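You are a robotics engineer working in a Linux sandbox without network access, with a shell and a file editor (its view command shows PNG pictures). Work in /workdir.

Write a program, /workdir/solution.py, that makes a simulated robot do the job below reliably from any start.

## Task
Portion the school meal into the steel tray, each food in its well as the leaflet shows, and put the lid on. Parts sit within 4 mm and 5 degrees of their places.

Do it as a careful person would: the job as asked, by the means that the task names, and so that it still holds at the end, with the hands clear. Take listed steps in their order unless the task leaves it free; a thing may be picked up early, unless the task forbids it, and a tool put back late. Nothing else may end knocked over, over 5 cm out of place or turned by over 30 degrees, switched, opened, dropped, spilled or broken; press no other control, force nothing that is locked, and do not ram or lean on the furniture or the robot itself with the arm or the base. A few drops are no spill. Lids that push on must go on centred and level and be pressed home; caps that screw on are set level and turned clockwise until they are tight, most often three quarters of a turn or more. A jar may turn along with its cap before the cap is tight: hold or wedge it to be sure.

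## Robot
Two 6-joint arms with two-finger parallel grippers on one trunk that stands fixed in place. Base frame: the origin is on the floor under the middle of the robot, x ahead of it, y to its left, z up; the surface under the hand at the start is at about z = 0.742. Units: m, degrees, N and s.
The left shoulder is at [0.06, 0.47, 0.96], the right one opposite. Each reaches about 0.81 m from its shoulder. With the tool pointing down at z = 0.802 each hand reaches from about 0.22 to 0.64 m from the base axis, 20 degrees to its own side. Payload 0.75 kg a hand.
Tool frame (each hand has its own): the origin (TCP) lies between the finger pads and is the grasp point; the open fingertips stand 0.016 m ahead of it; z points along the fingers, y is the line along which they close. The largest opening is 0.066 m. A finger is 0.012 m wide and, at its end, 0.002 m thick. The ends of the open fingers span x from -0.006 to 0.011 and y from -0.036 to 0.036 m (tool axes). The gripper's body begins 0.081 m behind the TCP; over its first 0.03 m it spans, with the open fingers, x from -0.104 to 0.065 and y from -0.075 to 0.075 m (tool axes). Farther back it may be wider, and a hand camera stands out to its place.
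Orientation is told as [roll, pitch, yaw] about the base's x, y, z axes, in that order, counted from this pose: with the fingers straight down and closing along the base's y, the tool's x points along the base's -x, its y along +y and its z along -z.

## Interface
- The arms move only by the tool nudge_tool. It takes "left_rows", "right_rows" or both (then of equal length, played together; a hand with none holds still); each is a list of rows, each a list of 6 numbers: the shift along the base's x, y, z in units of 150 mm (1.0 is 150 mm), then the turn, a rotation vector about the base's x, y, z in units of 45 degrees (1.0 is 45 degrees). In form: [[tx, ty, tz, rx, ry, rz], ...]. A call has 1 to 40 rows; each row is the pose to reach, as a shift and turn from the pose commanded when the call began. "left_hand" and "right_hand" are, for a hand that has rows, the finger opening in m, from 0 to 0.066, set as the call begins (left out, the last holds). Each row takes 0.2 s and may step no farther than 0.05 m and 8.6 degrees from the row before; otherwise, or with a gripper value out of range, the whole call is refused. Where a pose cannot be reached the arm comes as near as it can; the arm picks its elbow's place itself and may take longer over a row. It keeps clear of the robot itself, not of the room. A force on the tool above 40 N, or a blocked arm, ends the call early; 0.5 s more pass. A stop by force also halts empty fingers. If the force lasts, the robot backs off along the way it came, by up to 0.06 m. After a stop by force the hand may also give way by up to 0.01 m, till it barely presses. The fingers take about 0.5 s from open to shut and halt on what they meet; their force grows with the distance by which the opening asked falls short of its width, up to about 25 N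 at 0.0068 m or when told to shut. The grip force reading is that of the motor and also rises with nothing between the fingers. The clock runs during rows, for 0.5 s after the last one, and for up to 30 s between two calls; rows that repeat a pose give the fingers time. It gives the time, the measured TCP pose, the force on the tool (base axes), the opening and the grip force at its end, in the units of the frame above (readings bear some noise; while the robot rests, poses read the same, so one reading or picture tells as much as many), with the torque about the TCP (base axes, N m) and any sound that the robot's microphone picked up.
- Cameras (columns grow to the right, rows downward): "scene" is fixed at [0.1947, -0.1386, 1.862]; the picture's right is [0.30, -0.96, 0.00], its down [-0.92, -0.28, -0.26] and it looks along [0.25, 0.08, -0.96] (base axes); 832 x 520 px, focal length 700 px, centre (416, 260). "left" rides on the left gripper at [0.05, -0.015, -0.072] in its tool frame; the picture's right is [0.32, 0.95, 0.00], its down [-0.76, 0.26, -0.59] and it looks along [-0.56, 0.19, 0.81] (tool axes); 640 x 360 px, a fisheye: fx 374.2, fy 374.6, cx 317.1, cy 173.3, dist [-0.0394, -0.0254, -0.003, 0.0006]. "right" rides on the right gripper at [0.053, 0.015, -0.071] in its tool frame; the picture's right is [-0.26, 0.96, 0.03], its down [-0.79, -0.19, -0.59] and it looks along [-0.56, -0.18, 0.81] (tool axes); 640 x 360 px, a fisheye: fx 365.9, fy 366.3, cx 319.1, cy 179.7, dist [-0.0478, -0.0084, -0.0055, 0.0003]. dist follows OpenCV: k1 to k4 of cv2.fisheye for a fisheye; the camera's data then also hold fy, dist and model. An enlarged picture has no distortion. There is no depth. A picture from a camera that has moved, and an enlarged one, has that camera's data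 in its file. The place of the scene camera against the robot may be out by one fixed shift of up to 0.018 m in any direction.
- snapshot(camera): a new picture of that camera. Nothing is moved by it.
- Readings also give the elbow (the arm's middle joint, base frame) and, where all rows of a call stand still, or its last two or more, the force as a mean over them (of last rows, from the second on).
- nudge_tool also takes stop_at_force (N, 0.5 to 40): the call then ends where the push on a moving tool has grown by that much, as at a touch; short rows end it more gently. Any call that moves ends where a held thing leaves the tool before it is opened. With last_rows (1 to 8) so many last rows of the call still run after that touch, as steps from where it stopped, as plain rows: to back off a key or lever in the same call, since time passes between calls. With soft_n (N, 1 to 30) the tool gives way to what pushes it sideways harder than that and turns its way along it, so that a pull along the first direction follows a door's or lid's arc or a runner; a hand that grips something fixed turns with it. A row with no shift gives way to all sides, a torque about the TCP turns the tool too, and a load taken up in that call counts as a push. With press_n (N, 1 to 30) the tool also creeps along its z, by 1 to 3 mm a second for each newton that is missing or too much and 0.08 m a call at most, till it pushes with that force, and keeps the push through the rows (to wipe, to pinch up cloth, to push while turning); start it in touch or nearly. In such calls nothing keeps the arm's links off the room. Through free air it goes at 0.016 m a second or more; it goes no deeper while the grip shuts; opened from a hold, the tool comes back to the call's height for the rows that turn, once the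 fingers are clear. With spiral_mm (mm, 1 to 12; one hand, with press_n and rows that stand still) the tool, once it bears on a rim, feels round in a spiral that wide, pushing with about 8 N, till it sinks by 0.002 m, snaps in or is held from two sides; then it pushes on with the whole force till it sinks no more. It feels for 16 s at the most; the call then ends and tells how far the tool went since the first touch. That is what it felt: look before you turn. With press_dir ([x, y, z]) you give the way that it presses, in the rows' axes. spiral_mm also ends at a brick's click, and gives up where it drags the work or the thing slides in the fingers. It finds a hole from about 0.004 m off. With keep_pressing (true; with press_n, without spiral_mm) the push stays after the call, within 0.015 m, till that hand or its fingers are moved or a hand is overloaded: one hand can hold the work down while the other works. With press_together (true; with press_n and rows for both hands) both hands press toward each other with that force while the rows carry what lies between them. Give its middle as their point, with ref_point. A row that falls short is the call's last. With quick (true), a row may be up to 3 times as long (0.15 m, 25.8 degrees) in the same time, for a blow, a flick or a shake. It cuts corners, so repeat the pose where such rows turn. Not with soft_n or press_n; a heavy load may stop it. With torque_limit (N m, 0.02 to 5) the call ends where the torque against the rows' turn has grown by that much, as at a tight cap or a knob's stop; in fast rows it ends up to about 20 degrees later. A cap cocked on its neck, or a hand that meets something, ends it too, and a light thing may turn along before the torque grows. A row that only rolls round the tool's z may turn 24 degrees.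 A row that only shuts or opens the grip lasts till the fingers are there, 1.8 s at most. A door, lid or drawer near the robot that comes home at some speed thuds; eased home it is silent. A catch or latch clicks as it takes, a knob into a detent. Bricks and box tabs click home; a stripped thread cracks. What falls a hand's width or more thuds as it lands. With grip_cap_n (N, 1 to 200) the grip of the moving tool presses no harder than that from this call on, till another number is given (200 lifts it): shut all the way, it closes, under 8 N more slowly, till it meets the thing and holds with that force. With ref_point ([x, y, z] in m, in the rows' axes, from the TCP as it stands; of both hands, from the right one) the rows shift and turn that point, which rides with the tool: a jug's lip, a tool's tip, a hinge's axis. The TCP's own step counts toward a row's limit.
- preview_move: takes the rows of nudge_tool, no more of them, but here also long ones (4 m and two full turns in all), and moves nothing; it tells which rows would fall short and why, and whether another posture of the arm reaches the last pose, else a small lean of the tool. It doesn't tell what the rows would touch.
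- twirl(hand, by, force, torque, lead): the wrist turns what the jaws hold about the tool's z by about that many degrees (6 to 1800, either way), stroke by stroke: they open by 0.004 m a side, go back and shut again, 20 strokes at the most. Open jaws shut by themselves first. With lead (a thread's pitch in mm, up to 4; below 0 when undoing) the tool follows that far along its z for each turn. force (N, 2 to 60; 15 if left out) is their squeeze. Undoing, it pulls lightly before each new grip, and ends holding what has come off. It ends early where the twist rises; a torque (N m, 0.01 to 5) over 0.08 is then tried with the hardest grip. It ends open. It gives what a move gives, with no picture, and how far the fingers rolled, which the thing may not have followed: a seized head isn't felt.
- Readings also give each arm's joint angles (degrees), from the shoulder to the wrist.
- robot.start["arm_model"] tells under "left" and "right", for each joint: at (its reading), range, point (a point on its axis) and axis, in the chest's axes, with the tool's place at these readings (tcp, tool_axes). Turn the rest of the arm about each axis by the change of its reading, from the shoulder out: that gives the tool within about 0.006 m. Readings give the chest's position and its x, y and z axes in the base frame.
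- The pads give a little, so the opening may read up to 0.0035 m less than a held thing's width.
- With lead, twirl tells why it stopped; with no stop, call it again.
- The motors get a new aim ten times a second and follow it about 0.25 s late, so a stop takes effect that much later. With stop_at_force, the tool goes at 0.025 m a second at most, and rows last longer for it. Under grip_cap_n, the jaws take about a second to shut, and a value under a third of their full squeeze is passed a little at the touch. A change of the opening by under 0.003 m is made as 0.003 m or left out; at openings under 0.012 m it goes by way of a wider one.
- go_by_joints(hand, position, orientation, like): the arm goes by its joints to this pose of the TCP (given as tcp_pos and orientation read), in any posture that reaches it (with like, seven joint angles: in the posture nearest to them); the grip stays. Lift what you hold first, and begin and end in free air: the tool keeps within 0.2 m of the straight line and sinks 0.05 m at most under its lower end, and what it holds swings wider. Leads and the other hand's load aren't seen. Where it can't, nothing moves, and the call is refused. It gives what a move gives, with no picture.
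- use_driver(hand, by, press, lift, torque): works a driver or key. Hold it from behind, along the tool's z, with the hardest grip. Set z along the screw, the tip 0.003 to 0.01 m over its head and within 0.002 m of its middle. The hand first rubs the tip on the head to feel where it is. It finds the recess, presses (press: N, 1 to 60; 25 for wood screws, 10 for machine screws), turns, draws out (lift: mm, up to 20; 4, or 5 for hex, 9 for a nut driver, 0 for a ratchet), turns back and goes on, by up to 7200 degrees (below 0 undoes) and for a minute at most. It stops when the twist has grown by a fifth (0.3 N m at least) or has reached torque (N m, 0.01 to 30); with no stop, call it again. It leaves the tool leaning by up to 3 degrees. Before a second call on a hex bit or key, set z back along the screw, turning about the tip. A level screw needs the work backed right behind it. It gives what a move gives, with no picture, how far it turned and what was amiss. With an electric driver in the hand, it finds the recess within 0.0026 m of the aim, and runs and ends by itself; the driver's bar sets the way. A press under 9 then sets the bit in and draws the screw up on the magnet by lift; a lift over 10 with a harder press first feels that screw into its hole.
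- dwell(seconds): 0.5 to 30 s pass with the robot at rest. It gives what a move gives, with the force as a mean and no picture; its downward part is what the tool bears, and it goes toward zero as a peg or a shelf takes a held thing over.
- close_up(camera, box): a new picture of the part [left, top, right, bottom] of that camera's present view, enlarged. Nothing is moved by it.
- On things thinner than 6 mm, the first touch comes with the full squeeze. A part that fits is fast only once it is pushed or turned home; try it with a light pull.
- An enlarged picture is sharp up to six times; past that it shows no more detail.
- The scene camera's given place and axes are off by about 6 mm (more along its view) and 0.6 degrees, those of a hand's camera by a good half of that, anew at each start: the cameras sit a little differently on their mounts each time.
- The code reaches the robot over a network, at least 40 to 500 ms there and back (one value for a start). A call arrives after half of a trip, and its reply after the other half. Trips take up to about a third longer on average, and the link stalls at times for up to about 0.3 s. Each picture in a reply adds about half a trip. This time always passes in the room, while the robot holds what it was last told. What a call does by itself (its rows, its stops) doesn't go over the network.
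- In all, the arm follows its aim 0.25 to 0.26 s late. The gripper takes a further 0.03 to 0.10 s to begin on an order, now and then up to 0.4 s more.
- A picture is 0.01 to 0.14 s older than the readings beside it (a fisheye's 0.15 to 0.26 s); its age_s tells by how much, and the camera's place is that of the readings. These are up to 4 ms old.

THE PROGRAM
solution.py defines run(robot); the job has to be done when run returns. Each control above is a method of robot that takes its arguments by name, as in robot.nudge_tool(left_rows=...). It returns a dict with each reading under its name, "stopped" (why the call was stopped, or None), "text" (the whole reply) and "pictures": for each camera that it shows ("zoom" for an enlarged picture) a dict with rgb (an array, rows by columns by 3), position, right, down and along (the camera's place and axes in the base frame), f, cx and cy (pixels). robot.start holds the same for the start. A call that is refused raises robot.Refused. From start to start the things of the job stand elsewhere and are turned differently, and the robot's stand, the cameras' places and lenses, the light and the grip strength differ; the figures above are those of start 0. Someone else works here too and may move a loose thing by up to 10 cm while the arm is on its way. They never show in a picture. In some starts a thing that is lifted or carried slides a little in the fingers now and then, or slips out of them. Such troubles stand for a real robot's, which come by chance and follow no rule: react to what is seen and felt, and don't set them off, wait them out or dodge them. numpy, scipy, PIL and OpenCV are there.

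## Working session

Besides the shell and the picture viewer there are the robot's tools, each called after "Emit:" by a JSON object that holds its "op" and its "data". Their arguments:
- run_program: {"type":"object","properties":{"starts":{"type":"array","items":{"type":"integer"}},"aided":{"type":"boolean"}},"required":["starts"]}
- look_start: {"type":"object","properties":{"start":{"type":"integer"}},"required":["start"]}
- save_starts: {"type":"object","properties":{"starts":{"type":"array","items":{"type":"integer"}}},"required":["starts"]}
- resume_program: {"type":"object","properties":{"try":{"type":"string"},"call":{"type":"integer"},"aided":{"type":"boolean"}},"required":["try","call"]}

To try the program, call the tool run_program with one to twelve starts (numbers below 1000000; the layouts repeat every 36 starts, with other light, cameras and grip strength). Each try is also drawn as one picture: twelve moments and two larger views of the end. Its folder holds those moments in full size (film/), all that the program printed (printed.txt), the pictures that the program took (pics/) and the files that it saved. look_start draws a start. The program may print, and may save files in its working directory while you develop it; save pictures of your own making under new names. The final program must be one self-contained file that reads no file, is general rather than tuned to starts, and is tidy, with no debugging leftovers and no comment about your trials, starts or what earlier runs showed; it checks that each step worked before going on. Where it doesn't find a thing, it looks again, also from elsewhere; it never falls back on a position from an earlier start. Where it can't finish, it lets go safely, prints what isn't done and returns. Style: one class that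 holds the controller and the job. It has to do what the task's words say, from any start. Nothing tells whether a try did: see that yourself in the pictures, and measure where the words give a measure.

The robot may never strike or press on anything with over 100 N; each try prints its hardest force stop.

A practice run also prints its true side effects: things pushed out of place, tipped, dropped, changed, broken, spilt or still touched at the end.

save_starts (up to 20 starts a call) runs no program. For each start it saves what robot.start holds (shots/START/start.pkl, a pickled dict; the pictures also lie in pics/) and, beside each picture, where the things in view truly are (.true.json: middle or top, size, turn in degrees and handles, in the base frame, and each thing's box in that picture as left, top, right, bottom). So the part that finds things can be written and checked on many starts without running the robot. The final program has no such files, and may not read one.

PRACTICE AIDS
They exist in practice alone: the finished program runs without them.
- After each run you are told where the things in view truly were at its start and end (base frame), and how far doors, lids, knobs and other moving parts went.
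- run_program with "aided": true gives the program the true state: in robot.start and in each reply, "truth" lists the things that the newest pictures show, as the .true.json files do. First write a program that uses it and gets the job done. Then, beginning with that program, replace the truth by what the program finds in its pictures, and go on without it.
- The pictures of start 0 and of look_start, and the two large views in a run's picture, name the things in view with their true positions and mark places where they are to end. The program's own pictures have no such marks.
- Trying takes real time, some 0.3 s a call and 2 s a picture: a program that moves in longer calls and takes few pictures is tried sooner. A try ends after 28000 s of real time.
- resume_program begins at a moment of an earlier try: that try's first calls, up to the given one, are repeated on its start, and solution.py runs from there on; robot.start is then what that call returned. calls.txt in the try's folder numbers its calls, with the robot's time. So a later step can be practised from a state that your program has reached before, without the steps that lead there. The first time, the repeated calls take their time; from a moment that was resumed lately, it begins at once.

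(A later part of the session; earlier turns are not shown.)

```bash
cd /workdir && cat src/a_head.py src/b_things.py
```

```text
"""Portions the school meal into the steel tray and puts the lid on.

Lengths are in metres and angles in degrees. Poses are 4 x 4 matrices in the base frame; a hand's
pose is that of the point midway between its fingertips.
"""
from collections import Counter
from itertools import combinations, product
from types import SimpleNamespace

import cv2
import numpy as np
from scipy import ndimage
from scipy.spatial.transform import Rotation

inv, norm = np.linalg.inv, np.linalg.norm


# ---------------------------------------------------------------------------------- geometry

def shift(x=0.0, y=0.0, z=0.0):
    """Translation; arrays give a stack of them."""
    step = np.stack(np.broadcast_arrays(x, y, z), -1)
    pose = np.tile(np.eye(4), step.shape[:-1] + (1, 1))
    pose[..., :3, 3] = step
    return pose


def turn(axis, degrees):
    """Rotation about 'x', 'y' or 'z'; an array gives a stack of them."""
    angle = np.radians(degrees)
    i, j = {'x': (1, 2), 'y': (2, 0), 'z': (0, 1)}[axis]
    pose = np.tile(np.eye(4), np.shape(angle) + (1, 1))
    pose[..., i, i] = pose[..., j, j] = np.cos(angle)
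    pose[..., j, i], pose[..., i, j] = np.sin(angle), -np.sin(angle)
    return pose


def frame(position, rotation):
    pose = shift(*position)
    pose[:3, :3] = rotation.as_matrix()
    return pose


def level(x, y, z, yaw):
    return shift(x, y, z) @ turn('z', yaw)


def yaw_of(pose):
    return np.degrees(np.arctan2(pose[..., 1, 0], pose[..., 0, 0]))


def wrap(angle, period=360.0):
    return (angle + period / 2) % period - period / 2


def carry(pose, points):
    """Points moved by a pose, or by each of a stack of poses."""
    return points @ np.swapaxes(pose[..., :3, :3], -1, -2) + pose[..., None, :3, 3]


def difference(start, end):
    """Shift and rotation vector, in base axes, that lead from one pose to another."""
    spin = Rotation.from_matrix(end[:3, :3] @ start[:3, :3].T)
    return np.r_[end[:3, 3] - start[:3, 3], spin.as_rotvec(degrees=True)]


def displaced(pose, change):
    """The inverse of difference."""
    spin = Rotation.from_rotvec(change[3:], degrees=True) * Rotation.from_matrix(pose[:3, :3])
    return frame(pose[:3, 3] + change[:3], spin)


def between(start, end, count):
    """So many poses on the straight way from start to end, without the start."""
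    change = difference(start, end)
    return [displaced(start, change * (i + 1) / count) for i in range(count)]


def grid(*axes):
    """All combinations of the values given, as one flat array for each axis."""
    return [a.ravel() for a in np.meshgrid(*axes, indexing='ij')]


# ------------------------------------------------------------------------------------- robot

HANDS = ('left', 'right')
OTHER = {'left': 'right', 'right': 'left'}
SHOULDER = {'left': np.array([0.06, 0.47, 0.96]), 'right': np.array([0.06, -0.47, 0.96])}
SENSE = {'left': np.array([-1, 1, 1, -1, 1, -1]), 'right': np.ones(6)}
UPPER_ARM, ELBOW_BEND = np.hypot(0.3, 0.06), np.degrees(np.arctan2(0.06, 0.3))
FOREARM, WRIST = 0.3, 0.1997
JOINT_RANGE = np.array([[-165, -95, 15, -165, -99, -166], [165, 67.5, 170, 165, 119, 166]])
JOINT_RESERVE = np.array([9, 2.4, 7, 9, 5.5, 8.5])
TIP = shift(0.0035, 0, 0.016)
TOOL_DOWN = turn('y', 180)
WIDE = 0.066
PARKED = np.array([-50, -8, 93, 0, 90, -50])
ALOFT = np.array([0, -8, 93, 0, 25, 0])
CALIBRATION_POSTURES = np.array([
    [41, -1, 86, 0, 83, -4], [52, 20, 70, -30, 80, -20], [23, 17, 53, 37, 94, 46],
    [49, 32, 46, 12, 94, 12], [40, -39, 111, -42, 59, -102], [-24, -8, 93, 31, 64, -154],
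    [-13, 19, 101, 61, 81, -59], [8, 14, 145, 129, 77, -65], [5, -5, 90, 0, 80, 20],
    [25, -10, 88, 25, 70, 125]])
# Expected size of the errors that calibration finds. For each arm: six joint offsets, the shift of
# its base, and the shift and turn of its camera; last, the shift and turn of the scene camera.
ARM_ERRORS = [1.2] * 3 + [3.0] * 3 + [0.005] * 3 + [0.003] * 3 + [0.25] * 3
ERROR_SIZE = np.array(ARM_ERRORS * 2 + [0.012] * 3 + [0.5] * 3)


def forward(hand, joints):
    """TCP pose for the six joint angles."""
    a, b, c, d, e, f = np.moveaxis(joints * SENSE[hand], -1, 0)
    return (shift(*SHOULDER[hand]) @ turn('z', a) @ turn('y', b + ELBOW_BEND) @ shift(z=UPPER_ARM)
            @ turn('y', c - ELBOW_BEND) @ shift(z=FOREARM)
            @ turn('z', d) @ turn('y', e) @ turn('z', f) @ shift(z=WRIST))


def inverse(hand, tcp, flipped=False, longest=UPPER_ARM + FOREARM - 1e-6):
    """Joint angles for a TCP pose; for one out of reach, those that come nearest."""
    x, y, z = np.moveaxis(tcp[..., :3, 3] - WRIST * tcp[..., :3, 2] - SHOULDER[hand], -1, 0)
    span = np.clip(np.sqrt(x * x + y * y + z * z), 0.02, longest)
    a = np.degrees(np.arctan2(y, x))
    rise = np.arccos((UPPER_ARM ** 2 + span ** 2 - FOREARM ** 2) / (2 * UPPER_ARM * span))
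    b = np.degrees(np.arctan2(np.hypot(x, y), z) - rise)
    c = np.degrees(np.arccos((span ** 2 - UPPER_ARM ** 2 - FOREARM ** 2)
                             / (2 * UPPER_ARM * FOREARM)))
    m = turn('y', -b - c) @ turn('z', -a) @ tcp
    s = -1 if flipped else 1
    d, e, f = np.degrees([np.arctan2(s * m[..., 1, 2], s * m[..., 0, 2]),
                          s * np.arccos(np.clip(m[..., 2, 2], -1, 1)),
                          np.arctan2(s * m[..., 2, 1], -s * m[..., 2, 0])])
    return np.stack([a, b - ELBOW_BEND, c + ELBOW_BEND, d, e, f], -1) * SENSE[hand]


def in_range(joints, spare=0.0):
    return np.all((joints > JOINT_RANGE[0] + spare) & (joints < JOINT_RANGE[1] - spare), -1)


def joint_lag(joints):
    """How far each joint's command must lead it against weight, and against friction."""
    forearm = FOREARM * np.sin(np.radians(joints[1] + joints[2]))
    reach = forearm + UPPER_ARM * np.sin(np.radians(joints[1] + ELBOW_BEND))
    return (np.array([0, -2.42 * reach, -2.0 * forearm, 0, 0.05, 0]),
            np.array([0.25, 0.05 + 1.5 * abs(reach), 0.5, 0.15, 0.16, 0.24]))


def finger_points(opening, side, depths):
    """Corners of one finger's cross sections at these distances from its tip."""
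    depth, edge, outer = grid(depths, (-1, 1), (0, 1))
    return np.c_[edge * (0.0052 + 0.24 * depth) - 0.04 * depth,
                 side * (opening / 2 + 0.04 * depth + outer * (0.002 + 0.29 * depth)), -depth]


def project(view, points):
    local = carry(inv(view.pose), points)
    return view.centre + view.focal * local[..., :2] / np.maximum(local[..., 2:], 1e-3)


def rays(view, pixels):
    """Unit rays through pixels, in the camera's axes."""
    ray = np.c_[(pixels - view.centre) / view.focal, np.ones(len(pixels))]
    return ray / norm(ray, axis=1, keepdims=True)


def sample(image, pixels):
    return cv2.remap(image, np.clip(pixels, -9, 9999).astype(np.float32), None, cv2.INTER_LINEAR)


def blank_out(view, points):
    """Clears the part of a view's mask that the convex body with these points covers."""
    pixels = np.clip(project(view, points), -9999, 9999).round().astype(np.int32)
    cv2.fillConvexPoly(view.mask, cv2.convexHull(pixels), 0)


# ------------------------------------------------------------------------------------ things
# Shapes are written in millimetres at nominal size, round the middle of the thing's foot. The
# tray's x points to its three dots and its y to the small wells.

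def ring(half_x, half_y, radius, z, x=0.0, y=0.0):
    """A level rectangle with rounded corners."""
    quarter, angle = np.radians(grid((0, 90, 180, 270), np.linspace(0, 90, 7)))
    corner = np.sign(np.c_[np.cos(quarter + 0.7), np.sin(quarter + 0.7)])
    flat = (corner * [half_x - radius, half_y - radius] + [x, y]
            + radius * np.c_[np.cos(quarter + angle), np.sin(quarter + angle)])
    return np.c_[flat, np.full(len(flat), z)] / 1000


def disc(radius, z, x=0.0, y=0.0):
    return ring(radius, radius, radius, z, x, y)


def slab(half_outline, *layers):
    """An outline that is symmetric about x, at each of several (height, size) layers."""
    return np.array([(size * x, side * size * y, z) for x, y in half_outline
                     for side in (-1, 1) for z, size in layers]) / 1000


# Half sizes, corner radius and middle of each well at the rim.
WELLS = [(42.4, 41.0, 18, -89.3, 51.8), (42.4, 41.0, 18, 0, 51.8), (42.4, 41.0, 18, 89.3, 51.8),
         (48.6, 48.6, 48.6, -82.9, -44.2), (79.4, 49.0, 19, 52.0, -43.9)]
RIM, WELL_FLOOR, WELL_TAPER, DIVIDER = 0.045, 0.004, 0.0088, 0.0079
PAN_FLOOR, PAN_RIM, PAN_WALL = 0.0043, 0.023, 0.02
LID_FOOT, LID_HEIGHT = 0.0475, 0.015
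WORK_AREA = (0.55, -0.15, 0.742), (0.42, 0.75)  # middle and half size

# A thing is a list of convex outlines, each with the way in which its inside differs from the
# outside; CONTRAST gives that as weights of red, green and blue.
CONTRAST = {'steel': (1, -1, 0), 'blue': (0, -1, 1), 'warm': (1, 0, -1),
            'dark': (-0.1, -0.1, -0.1), 'bright': (0.25, 0.25, 0.25), 'orange': (1, -0.5, -0.5)}
SHAPES = {
    'tray': [(np.r_[ring(141.8, 103.1, 16, 46), ring(141.8, 103.1, 16, 44)], 'steel')]
    + [(ring(a, b, r, 45, x, y), 'dark') for a, b, r, x, y in WELLS]
    + [(disc(3.8, 46.5, 137.6, y), 'orange') for y in (-11.6, 0, 11.6)],
    'lid': [(np.r_[ring(147, 108.6, 21, 0), ring(147, 108.6, 21, 6),
                   ring(141.7, 103.2, 14, 15)], 'steel'), (disc(19.5, 15.5), 'orange')],
    'pan': [(np.r_[ring(160, 145, 29, 20.5), ring(145.7, 130.7, 15, 0)], 'blue')],
    'rice': [(np.r_[disc(21.9, 0), disc(22.7, 28.6), disc(17.1, 37)], 'warm'),
             (disc(17.3, 37), 'bright')],
    'corn': [(np.r_[disc(22.5, 0), disc(23.5, 35)], 'warm'), (disc(23.3, 35), 'warm')],
    'tempeh': [(np.r_[ring(26.3, 14.9, 8, low), ring(30.6, 19.2, 10, max(low, 6)),
                      ring(30.6, 19.2, 10, 10), ring(26.3, 14.9, 8, 16)], 'warm') for low in (0, 10)],
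    'melon': [(slab([(-29.1, 2), (-27.7, 14), (-25.9, 23.4), (29.1, 16.7)], (low, 1), (22.5, 1)),
               'warm') for low in (0, 22)],
    'drumstick': [(carry(turn('z', 2) @ shift(x=x), part), 'warm') for x, part in (
        (-0.01, slab([(-24.2, 3), (-22.3, 10), (-18.3, 17), (-11.5, 21.8), (-3, 22.4), (7, 20.3),
                      (20, 14.5), (31, 6.5)], (0, 0.72), (9, 1), (21, 1), (30, 0.72))),
        (0.028, slab([(-10, 6.3), (2, 6.3), (5.7, 2)], (8, 0.5), (11.5, 1), (16.5, 1), (20, 0.5))))]}
# The least turn after which a thing is as before (15 stands for any), and the foods' colours.
PERIOD = {'tray': 360, 'lid': 180, 'pan': 180,
          'rice': 15, 'corn': 15, 'tempeh': 180, 'melon': 360, 'drumstick': 360}
COLOUR = {'rice': (200, 196, 188), 'corn': (200, 175, 85), 'tempeh': (170, 130, 75),
          'melon': (190, 85, 85), 'drumstick': (120, 85, 58)}


def thing_at(kind, pose, scale=1.0):
    """A thing; its token makes it equal to itself alone."""
    return SimpleNamespace(token=object(), kind=kind, pose=pose, scale=scale, match=0.0, seen=0.0)


def body(thing):
    """All points of a thing's shape, in the base frame."""
    return carry(thing.pose, np.vstack([points for points, _ in SHAPES[thing.kind]]) * thing.scale)


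def half_size(thing):
    return np.vstack([points for points, _ in SHAPES[thing.kind]]).max(0) * thing.scale


def middle_of(thing):
    return (thing.pose @ shift(z=half_size(thing)[2] / 2))[:3, 3]


def lies_in(thing, vessel):
    return np.all(np.abs(carry(inv(vessel.pose), middle_of(thing))[0, :2]) < half_size(vessel)[:2])


def misfit(thing, pose):
    """How far a thing is from a pose, in multiples of what the task allows."""
    change = difference(thing.pose, pose)
    spin = wrap(yaw_of(pose) - yaw_of(thing.pose), PERIOD[thing.kind]) * (PERIOD[thing.kind] > 15)
    tilt = np.degrees(norm(thing.pose[:3, 2] - pose[:3, 2]))
    return max(norm(change[:3]) / 0.004, np.hypot(spin, tilt) / 5)


# ------------------------------------------------------------------------------------ seeing

def without(view, things):
    """A view with these things masked."""
    masked = SimpleNamespace(**{**vars(view), 'mask': view.mask.copy()})
    for thing in things:
        blank_out(masked, body(thing))
    return masked


def likeness(rgb, look):
    """From 0 to 1, how much each pixel has the given look."""
    red, green, blue = np.moveaxis(np.log(rgb + 8), -1, 0)
    score = {'dark': lambda: (4.5 - green) / 10, 'bright': lambda: (green - 4.6) / 10,
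             'table': lambda: np.minimum(green - red - 0.13, green - blue + 0.1),
             'steel': lambda: red - green + 0.14,
             'blue': lambda: np.minimum(blue - green - 0.14, blue - red - 0.35),
             'warm': lambda: 0.5 * (red - blue + 0.25),
             'orange': lambda: red - np.maximum(green, blue) - 0.13}[look]()
    return np.clip(0.5 + 5 * score, 0, 1)


def plan_view(views, middle, half, cell):
    """The views' colours on a level plane round a point, and how far each is to be trusted."""
    x, y = np.meshgrid(*[np.arange(-round(h / cell), round(h / cell) + 1) * cell for h in half],
                       indexing='ij')
    points = np.dstack([x, y, 0 * x]) + middle
    layers = []
    for view in views:
        pixels, sight = project(view, points), view.pose[:3, 3] - points
        trust = sample(view.mask, pixels) * (sight[..., 2] / norm(sight, axis=2)) ** 3
        layers.append((sample(view.rgb, pixels), trust.astype(np.float32)))
    return SimpleNamespace(points=points, cell=cell, layers=layers)


def evidence(plan, look):
    total = sum(trust * likeness(rgb, look) for rgb, trust in plan.layers)
    return (total + 0.01) / (sum(trust for _, trust in plan.layers) + 0.02)


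def search(plan, thing, yaws):
    """For each yaw and each cell of a plan view, how well a thing's outlines would fit there."""
    side = int(norm(body(thing)[:, :2], axis=1).max() / plan.cell) + 6
    stamps = {}
    for points, look in SHAPES[thing.kind]:
        inside = np.zeros((2 * side + 1,) * 2, np.uint8)
        corners = carry(thing.pose, points * thing.scale)[:, 1::-1] / plan.cell + side
        cv2.fillConvexPoly(inside, cv2.convexHull((16 * corners).astype(np.int32)), 1, shift=4)
        stamps[look] = np.maximum(stamps.get(look, 0), inside.astype(np.float32))
    scores = np.zeros((len(yaws),) + plan.points.shape[:2], np.float32)
    for look, inside in stamps.items():
        stamp = inside - cv2.GaussianBlur(inside, None, 2)
        stamp *= {'dark': 4, 'orange': 0.3}.get(look, 1) / np.maximum(stamp, 0).sum()
        seen = evidence(plan, look)
        for score, yaw in zip(scores, yaws):
            spin = cv2.getRotationMatrix2D((side, side), float(yaw), 1)
            score += cv2.filter2D(seen, -1, cv2.warpAffine(stamp, spin, stamp.shape))
    return scores


def outline(view, thing, spacing):
    """Points on a thing's outlines in one view, their outward directions and their contrasts."""
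    hulls, found = [], []
    for points, look in SHAPES[thing.kind]:
        pixels = project(view, carry(thing.pose, points * thing.scale)).astype(np.float32)
        loop = cv2.convexHull(pixels, returnPoints=False).ravel()
        loop = np.r_[loop, loop[0]]
        sides = np.diff(points[loop], axis=0)
        ends = np.cumsum(norm(sides, axis=1) + 1e-9)
        along = np.linspace(0, ends[-1], max(int(ends[-1] / spacing), 12), endpoint=False) + 1e-4
        i = np.searchsorted(ends, along)
        back = (ends[i] - along) / (norm(sides[i], axis=1) + 1e-9)
        outward = np.diff(pixels[loop], axis=0)[i, ::-1] * [1, -1]
        found.append(np.c_[points[loop[i + 1]] - sides[i] * back[:, None],
                           outward / (norm(outward, axis=1, keepdims=True) + 1e-9),
                           np.tile(CONTRAST[look], (len(i), 1))])
        hulls.append(pixels[loop])
    if thing.kind == 'drumstick':
        for i, hull in enumerate(hulls[::-1]):
            pixels = project(view, carry(thing.pose, found[i][:, :3] * thing.scale))
            found[i] = found[i][[cv2.pointPolygonTest(hull, tuple(p), False) < 0 for p in pixels]]
    return np.hsplit(np.vstack(found), [3, 5])


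def adjusted(thing, change):
    """A thing shifted along and turned about its own axes through its middle, and scaled."""
    middle = shift(z=half_size(thing)[2] / 2)
    return thing_at(thing.kind, thing.pose @ displaced(middle, change[:6]) @ inv(middle),
                    thing.scale + change[6])


def edge_profiles(view, thing, spread, offsets):
    """Edge strength across the outline, and how far each unit of spread would move the outline."""
    points, outward, weights = outline(view, thing, 0.003 if half_size(thing)[0] < 0.1 else 0.007)
    placed = [carry(t.pose, points * t.scale)
              for t in [thing] + [adjusted(thing, 0.01 * change) for change in np.diag(spread)]]
    pixels = project(view, np.array(placed))
    pixel_size = (norm(rays(view, pixels[0] + outward) - rays(view, pixels[0]), axis=1)
                  * norm(placed[0] - view.pose[:3, 3], axis=1))
    slopes = 100 * np.sum((pixels[1:] - pixels[0]) * outward, 2).T * pixel_size[:, None]
    taps = pixels[0][:, None] + outward[:, None] * (offsets / pixel_size[:, None])[..., None]
    colours = sample(view.rgb, taps)
    profile = np.sum(colours * weights[:, None], 2) / (colours.mean((1, 2))[:, None] + 25)
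    blur = max(1.5, 0.6 * np.median(pixel_size) / (offsets[1] - offsets[0]))
    edges = -2.5 * blur * ndimage.gaussian_filter1d(profile, blur, order=1, mode='nearest')
    clear = ndimage.minimum_filter1d(sample(view.mask, taps), int(4 * blur) + 1)
    visible = clear[:, len(offsets) // 2] > 0
    return (edges * clear)[visible], slopes[visible], pixel_size[visible], [visible.mean()]


def fit(thing, views, spread, reach, hidden_by=()):
    """Moves a thing's model onto its outlines in the views.

    spread tells how unsure x, y, z, the three turns and the scale are, and reach how far off the
    outlines may be. The result's match is the share of the outline in view that lies on an edge,
    and its seen how many whole outlines' worth were in view."""
    spread, state, views = np.array(spread), np.zeros(7), [without(v, hidden_by) for v in views]
    for stage, span in enumerate(np.maximum(reach * np.array([1, 0.6, 0.35, 0.2, 0.1]), 0.0025)):
        offsets = np.linspace(-1.3, 1.3, 53) * span
        now = adjusted(thing, state * spread)
        profiles = [edge_profiles(view, now, spread, offsets) for view in views]
        if sum(len(profile[0]) for profile in profiles) < 8:
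            return thing_at(thing.kind, thing.pose, thing.scale)
        edges, slopes, pixel_size, seen = map(np.concatenate, zip(*profiles))
        strength, rows = np.tanh(np.maximum(edges, 0) / 0.2), np.arange(len(edges))
        if stage == 0:
            steps = np.zeros((15 * 15 * 9, 7))
            steps[:, [0, 1, 5]] = np.transpose(grid(*[np.linspace(-1, 1, n) for n in (15, 15, 9)]))
            steps *= np.minimum(span / (np.abs(slopes).max(0) + 1e-9), 2.5)
            taps = np.clip(steps @ slopes.T / (offsets[1] - offsets[0]) + 26.5, 0, 52).astype(int)
            state += steps[np.argmax(strength[rows, taps].mean(1) - 0.003 * np.sum(steps ** 2, 1))]
            continue
        peaks = strength * (edges == ndimage.maximum_filter1d(edges, 7))
        best = np.argmax(peaks * np.exp(-2 * (offsets / span) ** 2), 1)
        found, noise = offsets[best], np.hypot(span / 6, 0.6 * pixel_size)
        step = np.zeros(7)
        for slack in (3, 2, 1.5, 1, 1):
            miss = (found - slopes @ step) / noise / slack
            weighted = slopes.T * peaks[rows, best] / noise ** 2 / (1 + miss ** 2 / 2) ** 2 / 4
            step = np.linalg.solve(weighted @ slopes + np.eye(7), weighted @ found - state)
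        state += step
    result = adjusted(thing, state * spread)
    close = np.abs(found - slopes @ step) < np.hypot(0.0012, pixel_size)
    result.match, result.seen = np.mean(close & (peaks[rows, best] > 0.25)), seen.sum()
    result.miss = found - slopes @ step #DEV
    return result


def steep_views(views, thing, most=8):
    """The views that show most of a thing from above."""
    def worth(view):
        sight = view.pose[:3, 3] - thing.pose[:3, 3]
        return sample(view.mask, project(view, body(thing)[None])).mean() * sight[2] / norm(sight)
    return [view for view in sorted(views, key=worth, reverse=True)[:most] if worth(view) > 0.1]


def sightings(thing, views, middle, half, count):
    """The likeliest places of a thing, given as resting on the origin, on a level area."""
    large = thing.kind not in COLOUR
    top = body(thing)[:, 2].max() * (1 if large else 0.7)
    plan = plan_view(views, np.add(middle, [0, 0, top]), half, 0.004 if large else 0.002)
    yaws = np.arange(0, PERIOD[thing.kind] if thing.pose[2, 2] > 0.9 else 360, 4 if large else 15)
    scores = search(plan, thing, yaws)
    for _ in range(count):
        _, i, j = np.unravel_index(scores.argmax(), scores.shape)
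        near = np.s_[max(i - 10, 0):i + 11, max(j - 10, 0):j + 11]
        for _ in range(int(yaws[-1] // 90) + 1):
            k, i, j = np.unravel_index(scores[:, *near].argmax(), scores[:, *near].shape)
            scores[np.abs(wrap(yaws - yaws[k])) < 50, *near] = -1
            pose = level(*plan.points[near][i, j, :2], middle[2], yaws[k]) @ thing.pose
            yield thing_at(thing.kind, pose, thing.scale)


def locate(kind, scales, views, middle, half, unsure=(0.0, 0.0), hidden_by=()):
    """Finds the tray, lid or pan; None if it fails. unsure is the spread of height and scale."""
    found = []
    for scale in scales:
        for thing in sightings(thing_at(kind, np.eye(4), scale), views, middle, half, 2):
            chosen = steep_views(views, thing)
            for reach in (0.022, 0.008):
                thing = fit(thing, chosen, (0.01, 0.01, unsure[0], 0, 0, 3, unsure[1]), reach,
                            hidden_by)
            found.append(thing)
    best = max(found, key=lambda t: t.match * min(t.seen, 0.7))
    return best if best.match > 0.45 else None


def off_colour(food, views):
    """The angle between the tint that is seen at a food's place and the one that it should have."""
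    points = middle_of(food) + np.dstack(grid(*[np.linspace(-0.009, 0.009, 4)] * 3))
    seen = [sample(v.rgb, project(v, points))[sample(v.mask, project(v, points)) > 0] for v in views]
    logs = np.log([np.median(np.vstack(seen + [[0, 9, 0]]), 0) + 1, COLOUR[food.kind]])
    tints = logs - logs[:, 1:2] + [0, 0.25, 0]
    return np.degrees(np.arccos(tints[0] @ tints[1] / (np.prod(norm(tints, axis=1)) + 1e-9)))


def find_foods(kinds, scale, views, middle, half, attitudes, known=()):
    """As many as can be found of these foods, resting on a level area beside the known ones."""
    options, taken, kinds = [], [], list(kinds)
    for kind, attitude in product(dict.fromkeys(kinds), attitudes):
        rest = thing_at(kind, attitude, scale)
        rest.pose = shift(*-middle_of(rest)[:2], -body(rest)[:, 2].min()) @ attitude
        for food in sightings(rest, views, middle, half, 14):
            tint = off_colour(food, views)
            if tint < 45:
                for reach in (0.01, 0.004):
                    food = fit(food, views, (0.005, 0.005, 0.001, 0, 0, 8, 0), reach, known)
                options.append((food.match * min(food.seen / 0.7, 1) - tint / 150, food))
                food.tint, food.worth = tint, options[-1][0] #DEV
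    for worth, food in sorted(options, key=lambda option: -option[0]):
        apart = all(norm(middle_of(food) - middle_of(other)) > 0.025 for other in [*taken, *known])
        if worth > 0.4 and apart and food.kind in kinds:
            kinds.remove(food.kind)
            taken.append(food)
    find_foods.rest = [f for _, f in sorted(options, key=lambda option: -option[0]) if not any(f is t for t in taken)] #DEV
    return taken
```

```bash
cd /workdir && cat src/c_plan.py src/f_slide.py
```

```text
# ---------------------------------------------------------------------------------- planning

# The leaflet's steps in their order: each food with the place of its foot in the tray.
MENU = [('rice', 51.5, -42.4, 0), ('rice', 4.6, -42.4, 0), ('rice', 98.3, -42.4, 0),
        ('corn', -85.8, 49.4, 0), ('drumstick', 87.8, 49.2, 0),
        ('melon', -80.8, -41.9, 0), ('tempeh', 0.5, 49.5, 0), ('tempeh', 0.5, 49.5, 16)]
# The holds on each food: where the pads bear (x and z), the hand's yaw, the width, and a cost.
HOLDS = {'rice': [(0, 20, 0, 45.5, 0)], 'corn': [(0, 21, 0, 47, 0)],
         'tempeh': [(0, 9.5, 0, 38.5, 0), (0, 12, 0, 38.5, 14)],
         'drumstick': [(-14, 16.5, yaw, 45, 0) for yaw in (0, 180)],
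         'melon': [(-1.5, 14.5, yaw, 42.5, 0) for yaw in (0, 180)]
         + [(-1.5, 14.5, yaw, 58.5, 12) for yaw in (90, 270)]}
GENTLE, EMPTY = 5, 0.02  # the grip on food in newtons; the opening under which none is held
MAP_CORNER, MAP_CELLS = np.array([-0.2, -1.2]), (1300, 2100)  # the map has cells of 1 mm
MARGINS = (-2, 0, 1, 2, 4, 7)
CROWDING = np.array([np.inf, 45, 25, 15, 8, 3, 0])  # cost by the number of margins that are kept
AWKWARD = 60  # the cost of a move above which it pays to shift other things first
TRAY_TURNS, PAN_TURNS = np.arange(-120, 121, 10), np.arange(-24, 25, 12)
TRUNK = np.transpose(grid((-0.2, 0.165), (-0.6, 0.6), [0.915]))
# The lid is taken from the side, one finger over and one under it.
SIDEWAYS = turn('y', 90) @ turn('z', 90)
BITE, DROOP, SKIRT, OVERSHOOT = 0.046, 4.0, 0.006, 0.012
# Pitches of the hand to choose from, open and shut on the lid: for taking it and for leaving it.
TAKING, LEAVING = np.array([[18, 8], [30, 14], [42, 20]]), np.array([[36, 14], [30, 11], [42, 20]])


def cheapest(ways):
    return min(ways, key=lambda way: way.cost, default=SimpleNamespace(cost=np.inf))


def hand_points(opening):
    """Points on the fingers, and a little outside the gripper's rail, housing, camera and wrist."""
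    depths = np.r_[0:0.051:0.005, 0.06, 0.075]
    blocks = [((-0.033, 0.033), np.linspace(-0.08, 0.08, 5), (-0.093, -0.135)),
              ((-0.13, -0.1, -0.065), (-0.04, 0.04), (-0.1, -0.17)),
              ((0.05, 0.08), (-0.04, 0.04), (-0.07, -0.12)),
              ((-0.04, 0.04), (-0.04, 0.04), (-0.2, -0.25))]
    return np.vstack([finger_points(opening, side, depths) for side in (-1, 1)]
                     + [np.transpose(grid(*block)) for block in blocks])


def food_grips(food):
    """Hand poses on a food, in rows that are alike by its symmetry, with each row's width and cost."""
    hold, lean, cant = grid(range(len(HOLDS[food.kind])), np.arange(-48, 49, 6), (-6, 0, 6))
    x, z, yaw, width, cost = np.array(HOLDS[food.kind])[hold].T
    size = food.scale / 1000
    grips = (level(x * size, 0, z * size, yaw) @ TOOL_DOWN @ turn('x', cant) @ turn('y', lean)
             @ shift(z=0.0055))
    return (turn('z', np.arange(0, 360, PERIOD[food.kind])) @ grips[:, None], size * width[:, None],
            cost + (lean / 10) ** 2 + 3 * np.abs(cant))


def vessel_grips(vessel):
    """Hand poses that pinch the tray's rim or dividers, or the pan's wall, and their costs."""
    if vessel.kind == 'tray':
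        spots = np.array([(x, DIVIDER, 0) for x in (0, 0.02, 0.075, 0.1)]
                         + [(x, 0.045, 90) for x in (-0.137, -0.0447, 0.0447, 0.137)]
                         + [(x, -0.044, 90) for x in (-0.137, 0.137)]
                         + [(0, 0.098, 0), (0, -0.098, 0)])
        height, cant = RIM - 0.016, 0
    else:
        along = np.linspace(-0.1, 0.1, 7)
        spots = np.array([spot for a in along for s in (-1, 1)
                          for spot in ((a * 1.15, s * 0.134, 90 + 90 * s), (s * 0.149, a, 90 * s))])
        height, cant = 0.01, 20
    spot, flip, lean = grid(range(len(spots)), (0, 180), np.arange(-40, 41, 10))
    x, y, yaw = spots[spot].T
    return (level(x * vessel.scale, y * vessel.scale, height * vessel.scale, yaw) @ turn('x', cant)
            @ TOOL_DOWN @ turn('y', lean) @ turn('z', flip)), (lean / 10) ** 2


def lid_grips(lid):
    """Ways to take the lid, each with a frame on its edge whose x points inward."""
    side, along, heading, roll = grid((0, 90, 180, 270), np.linspace(-0.1, 0.1, 11),
                                      np.arange(-30, 31, 15), (0, 180))
    depth, length = half_size(lid)[np.array([side // 90 % 2, 1 - side // 90 % 2])]
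    lever = along * np.cos(np.radians(heading)) + depth * np.sin(np.radians(heading))
    return [SimpleNamespace(edge=turn('z', side[i]) @ shift(-depth[i], along[i]), across=2 * depth[i],
                            heading=heading[i], roll=roll[i],
                            cost=(heading[i] / 8) ** 2 + (lever[i] / 0.012) ** 2)
            for i in np.flatnonzero((np.abs(lever) < 0.05) & (np.abs(along) < length - 0.045))]


def at_edge(grip, x, z, pitch, opening=WIDE):
    """The hand's pose in the frame of the lid's edge, with its lower fingertip at x and z."""
    return (turn('z', grip.heading) @ shift(x, 0, z) @ turn('y', pitch) @ shift(z=opening / 2)
            @ SIDEWAYS @ turn('z', grip.roll))


def taking_lid(grip, pitches):
    """Hand poses in the lid's frame: before its edge, under it, and bearing it."""
    slope, _ = np.radians(pitches)
    return grip.edge @ at_edge(
        grip, np.array([-0.03, BITE * np.cos(slope), BITE]),
        np.array([-0.01, -0.004 - BITE * np.sin(slope), 0.0028 * pitches[1] - 0.014]), pitches[[0, 0, 1]])


def holding_lid(grip):
    """The pose of the shut hand in the lid's frame."""
    return grip.edge @ at_edge(grip, BITE, 0.004, -DROOP, 0.009)


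def hinged(grip, pitches):
    """The lid's pose relative to its seat, when it leans on the rim opposite the grip."""
    hinge = grip.edge @ shift(grip.across - 0.005, 0, SKIRT)
    return shift(z=-0.004) @ hinge @ turn('y', pitches[1] + DROOP) @ inv(hinge)


def leaving_lid(grip, pitches):
    """Hand poses in the frame of the lid's seat: holding it hinged up, lowering it, and clear."""
    lowered = at_edge(grip, BITE * np.cos(np.radians(pitches[0])) - 0.004, SKIRT + 0.006, pitches[0])
    return np.array([hinged(grip, pitches) @ holding_lid(grip), grip.edge @ lowered,
                     grip.edge @ shift(-0.06) @ lowered])


def underside(thing, part=1.0):
    """Points all over a thing's foot."""
    x, y = grid(*[np.linspace(-part, part, int(h / 0.012) + 2) * h for h in half_size(thing)[:2]])
    return carry(thing.pose, np.c_[x, y, 0 * x])


def rim_of(vessel):
    """Points round a vessel, in its own frame."""
    foot = carry(inv(vessel.pose), underside(vessel))
    sides = np.sum(np.abs(foot[:, :2]) > 0.99 * half_size(vessel)[:2], 1, keepdims=True)
    return (foot * np.where(sides == 2, 0.96, 1))[sides[:, 0] > 0]


def stretch(hand, wrists, spare=0.0):
    """The cost of having the wrist at these points; infinite where it can't also rise from there."""
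    span = spare + np.maximum(*[norm(wrists + [0, 0, up] - SHOULDER[hand], axis=-1) for up in (0, 0.06)])
    roomy = norm((wrists - SHOULDER[hand])[..., :2], axis=-1) > 0.15 + spare
    return np.where(roomy & (span < 0.6), 600 * np.maximum(span - 0.589, 0), np.inf)


def wrist_of(poses):
    return (poses @ inv(TIP) @ shift(z=-WRIST))[..., :3, 3]


def cells(points):
    index = np.clip((points[..., :2] - MAP_CORNER) * 1000 + 0.5, 0, np.subtract(MAP_CELLS, 1))
    return tuple(np.moveaxis(index.astype(np.int32), -1, 0))


def paint(chart, points, value):
    cv2.fillConvexPoly(chart, cv2.convexHull(np.c_[cells(points)[::-1]]), value)


def grown(chart, cell_count):
    """A map with its high parts widened, or narrowed for a count below zero."""
    brush = cv2.getStructuringElement(cv2.MORPH_ELLIPSE, (2 * abs(cell_count) + 1,) * 2)
    return (cv2.dilate if cell_count > 0 else cv2.erode)(chart, brush)


def relief(table, things):
    """A map of heights in millimetres, with these things standing on a table of that height."""
    chart = np.full(MAP_CELLS, table, np.int16)
    for thing in things:
        layers = [body(thing)]
        for depth in np.linspace(0, 1, 10) if thing.kind in ('tray', 'pan') else ():
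            if thing.kind == 'tray':
                inset, z = 1000 * WELL_TAPER * depth, 1000 * (RIM + (WELL_FLOOR - RIM) * depth)
                hollows = [ring(a - inset, b - inset, r - inset, z, x, y) for a, b, r, x, y in WELLS]
            else:
                inset, z = 6 + 14 * depth, 1000 * (PAN_RIM + (PAN_FLOOR - PAN_RIM) * depth)
                hollows = [ring(160 - inset, 145 - inset, 29 - inset, z)]
            layers += [carry(thing.pose, hollow * thing.scale) for hollow in hollows]
        for points in layers:
            paint(chart, points, int(1000 * points[:, 2].max()))
    return chart


def crowding(charts, poses, openings):
    """The cost of each hand pose by how close it comes to things, given a map for each margin."""
    shut, spread = hand_points(0), hand_points(1) - hand_points(0)
    points = carry(poses, shut + spread * np.reshape(openings, (-1, 1, 1)))
    where, heights = cells(points), 1000 * points[..., 2]
    return CROWDING[sum(np.all(heights > chart[where], -1) for chart in charts)]


def map_table(views, height, things):
    """Maps of the table top and of the ground's height, on which all unknown things count as tall."""
    half = np.array(MAP_CELLS) / 2000
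    plan = plan_view([without(view, things) for view in views], (*MAP_CORNER + half, height), half,
                     0.005)
    known = np.zeros(MAP_CELLS, np.uint8)
    for thing in things:
        paint(known, body(thing), 1)
    green = cv2.resize(evidence(plan, 'table'), MAP_CELLS[::-1])
    parts = ndimage.label(grown(grown((green > 0.6).astype(np.uint8) | grown(known, 25), -15), 15))[0]
    top = np.zeros(MAP_CELLS, np.uint8)
    bare = (parts == parts[cells(things[0].pose[:3, 3])]) & (green > 0.6)
    cv2.fillConvexPoly(top, cv2.convexHull(cv2.findNonZero(bare.astype(np.uint8))), 1)
    behind = np.maximum.accumulate(top) & (np.arange(MAP_CELLS[1]) > cells(SHOULDER['right'])[1])
    clutter = grown(grown((top | behind) & (green < 0.35) & (grown(known, 15) == 0), -25), 33)
    ground = int(1000 * height) + 300 * clutter.astype(np.int16)
    paint(ground, TRUNK, int(1000 * TRUNK[0, 2]))
    return top, ground

    # ------------------------------------------------------------------ sliding tray and pan

    def slide_paths(self, vessel, yaws, *ignored):
        """Staying put and all clear ways along which a vessel can slide, as rows of poses."""
        self.chart(vessel, *self.foods, *ignored)
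        blocked = (grown(self.charts[-1], 5) > self.ground.min()).astype(np.uint8)
        if vessel is self.tray:
            paint(blocked, underside(thing_at('pan', self.pan_home, self.pan.scale), 1.05), 1)
        x, y, yaw, late = grid(*[np.arange(-0.24, 0.241, 0.015)] * 2, yaws, (1, 3))
        ends, rim = shift(x, y) @ vessel.pose @ turn('z', yaw), rim_of(vessel)
        clear = (self.table_top[cells(carry(ends, 0.7 * rim))].all(1) & ((late == 1) | (yaw != 0))
                 & ~blocked[cells(carry(ends, rim))].any(1))
        x, y, yaw, late = (a[clear, None] for a in (x, y, yaw, late))
        share = np.linspace(0.125, 1, 8)
        paths = shift(x * share, y * share) @ vessel.pose @ turn('z', yaw * share ** late)
        paint(blocked, underside(vessel, 1.03), 0)
        return np.r_[[[vessel.pose] * 8], paths[~blocked[cells(carry(paths, rim))].any((1, 2))]]

    def slide_costs(self, vessel, paths):
        """The cost of each path by its length, its turn and how far it ends over the table's edge."""
        change = inv(vessel.pose) @ paths[:, -1]
        borne = self.table_top[cells(carry(paths[:, -1], 0.9 * rim_of(vessel)))].mean(1)
        return 150 * norm(change[:, :3, 3], axis=1) + 0.2 * np.abs(yaw_of(change)) + 100 * (1 - borne)

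    def slide_grip(self, vessel, path):
        """Cost, hand and grip of the best way to draw a vessel along a path."""
        grips, cost = vessel_grips(vessel)
        move, arm = difference(vessel.pose, path[-1]), (vessel.pose @ grips - vessel.pose)[:, :3, 3]
        heading = move[:3] / (norm(move[:3]) + 0.01)
        cost = (cost + 300 * norm(np.cross(arm, heading)[:, 2:], axis=1)
                + 5 * abs(move[5]) * norm(arm[:, :2], axis=1) + 150 * np.maximum(-arm @ heading, 0))
        self.chart(vessel)
        ways = []
        for hand in HANDS:
            poses = np.array([vessel.pose, path[3], path[-1]])[:, None] @ grips
            steady = np.abs(np.diff(self.joints_for(hand, poses), axis=0)).max((0, 2)) < 120
            total = np.where(steady, cost + self.effort(hand, poses, 0.035).max(0), np.inf)
            ways.append((total.min(), hand, grips[total.argmin()]))
        return min(ways, key=lambda way: way[0])

    def slide(self, vessel, path):
        cost, hand, grip = self.slide_grip(vessel, path)
        self.say('slide', vessel.kind, hand, cost, difference(vessel.pose, path[-1]), grip[:3, 3]) #DEV
        self.chart()
        self.park(OTHER[hand])
        self.travel(hand, vessel.pose @ grip, opening=0.035)
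        self.confirm(vessel, self.look('scene', middle_of(vessel), 0.2))
        self.settle(hand, vessel.pose @ grip, 0.002)
        self.set_fingers(hand, 0, hold=4, grip_cap_n=200)
        self.say('pinch', self.gap(hand), self.reading[hand + '_contact_force']) #DEV
        if not 0.001 < self.gap(hand) < 0.025:
            raise RuntimeError(f'the {vessel.kind} is not between the fingers')
        self.glide(hand, *path @ grip, step=0.008)
        self.say('slid', self.gap(hand), self.reading[hand + '_contact_force']) #DEV
        self.set_fingers(hand, 0.035)
        self.glide(hand, shift(z=0.05) @ self.pose(hand))
        self.relocate(vessel, path[-1])

    def reach_costs(self, food, things, moves):
        """For each hand, the least cost of gripping a food among things, after each move of them all."""
        grips, widths, cost = food_grips(food)
        chart, hands = relief(self.ground.min(), things), (food.pose @ grips).reshape(-1, 4, 4)
        cost = np.repeat(cost, grips.shape[1]) + crowding(
            [grown(chart, margin) for margin in MARGINS], hands, np.repeat(widths + 0.005, grips.shape[1]))
        wrists = carry(moves, wrist_of(hands[cost < 70]))
        return [np.min(stretch(hand, wrists, 0.006) + cost[cost < 70], 1, initial=300) for hand in HANDS]

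    def serving_costs(self, poses):
        """For each pose of the tray, the cost to the right hand of filling all its wells."""
        meal = [thing_at(kind, self.place_of(i), self.tray.scale) for i, (kind, *_) in enumerate(MENU)]
        return sum(self.reach_costs(food, [self.tray] + meal[:i], poses @ inv(self.tray.pose))[1]
                   for i, food in enumerate(meal))

    def fetching_costs(self, poses, wanted=()):
        """For each pose of the pan, the cost of getting its food to the right hand."""
        pan = self.pan
        spots = carry(poses, 0.7 * rim_of(pan))
        left, right = (norm((spots - SHOULDER[hand])[..., :2], axis=2) for hand in HANDS)
        relay = 12 + (np.maximum(np.maximum(left, right).min(1) - 0.585, 0) / 0.009) ** 2
        foods, total = [food for food in self.foods if lies_in(food, pan)], np.zeros(len(poses))
        for food in foods:
            left, right = self.reach_costs(food, [pan] + [f for f in foods if f is not food],
                                           poses @ inv(pan.pose))
            total += np.minimum(right, 0.5 * left + relay) * (1 / len(wanted) if food in wanted else 0.3)
        return total

    def plan_tray(self):
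        """The path to a better place for the tray, or None if it is well placed. The place must
        also leave the pan room to come within reach, and the hand room for the lid."""
        tray, home = self.tray, self.tray.pose
        pans = self.slide_paths(self.pan, PAN_TURNS, tray)
        fetching = self.fetching_costs(pans[:, -1]) + self.slide_costs(self.pan, pans)
        rims = carry(pans[:, -1], rim_of(self.pan))
        paths = self.slide_paths(tray, TRAY_TURNS)
        costs = self.serving_costs(paths[:, -1]) + self.slide_costs(tray, paths)
        has_room = np.any(np.abs(paths[1:, -1] - home).max((1, 2)) < 1e-6)
        costs[0] += -25 if has_room else 60
        best, lowest = 0, np.inf
        self.plan_log = [round(float(costs[0])), len(paths)] #DEV
        for _ in range(40):
            i = costs.argmin()
            if costs[i] + fetching.min() >= lowest - 10:
                break
            pose = paths[i, -1]
            cost = costs[i] + (0.5 * self.slide_grip(tray, paths[i])[0] if i else 0)
            apart = np.any(np.abs(carry(inv(pose), rims)[..., :2]) > half_size(tray)[:2] + 0.016, 2)
            cost += np.min(fetching[apart.all(1)], initial=fetching[0])
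            if cost < lowest:
                tray.pose = pose
                cost += np.mean(([way.cost for way in self.lid_ways()] + [150] * 8)[:8])
                tray.pose = home
            if cost < lowest:
                best, lowest = i, cost
                self.plan_log[2:] = [_, round(float(costs[i])), round(float(cost))] #DEV
            change = inv(pose) @ paths[:, -1]
            alike = (norm(change[:, :3, 3], axis=1) < 0.03) & (np.abs(yaw_of(change)) < 15)
            costs[alike if i else 0] = np.inf
        return paths[best] if best else None

    def plan_pan(self, wanted):
        """The path to a place where the pan's food is handier, or None if there is none."""
        paths = self.slide_paths(self.pan, PAN_TURNS)
        costs = self.fetching_costs(paths[:, -1], wanted) + self.slide_costs(self.pan, paths)
        for i in np.argsort(costs)[:12]:
            if costs[i] < costs[0] - 6 and np.isfinite(self.slide_grip(self.pan, paths[i])[0]):
                return paths[i]
        return None
```

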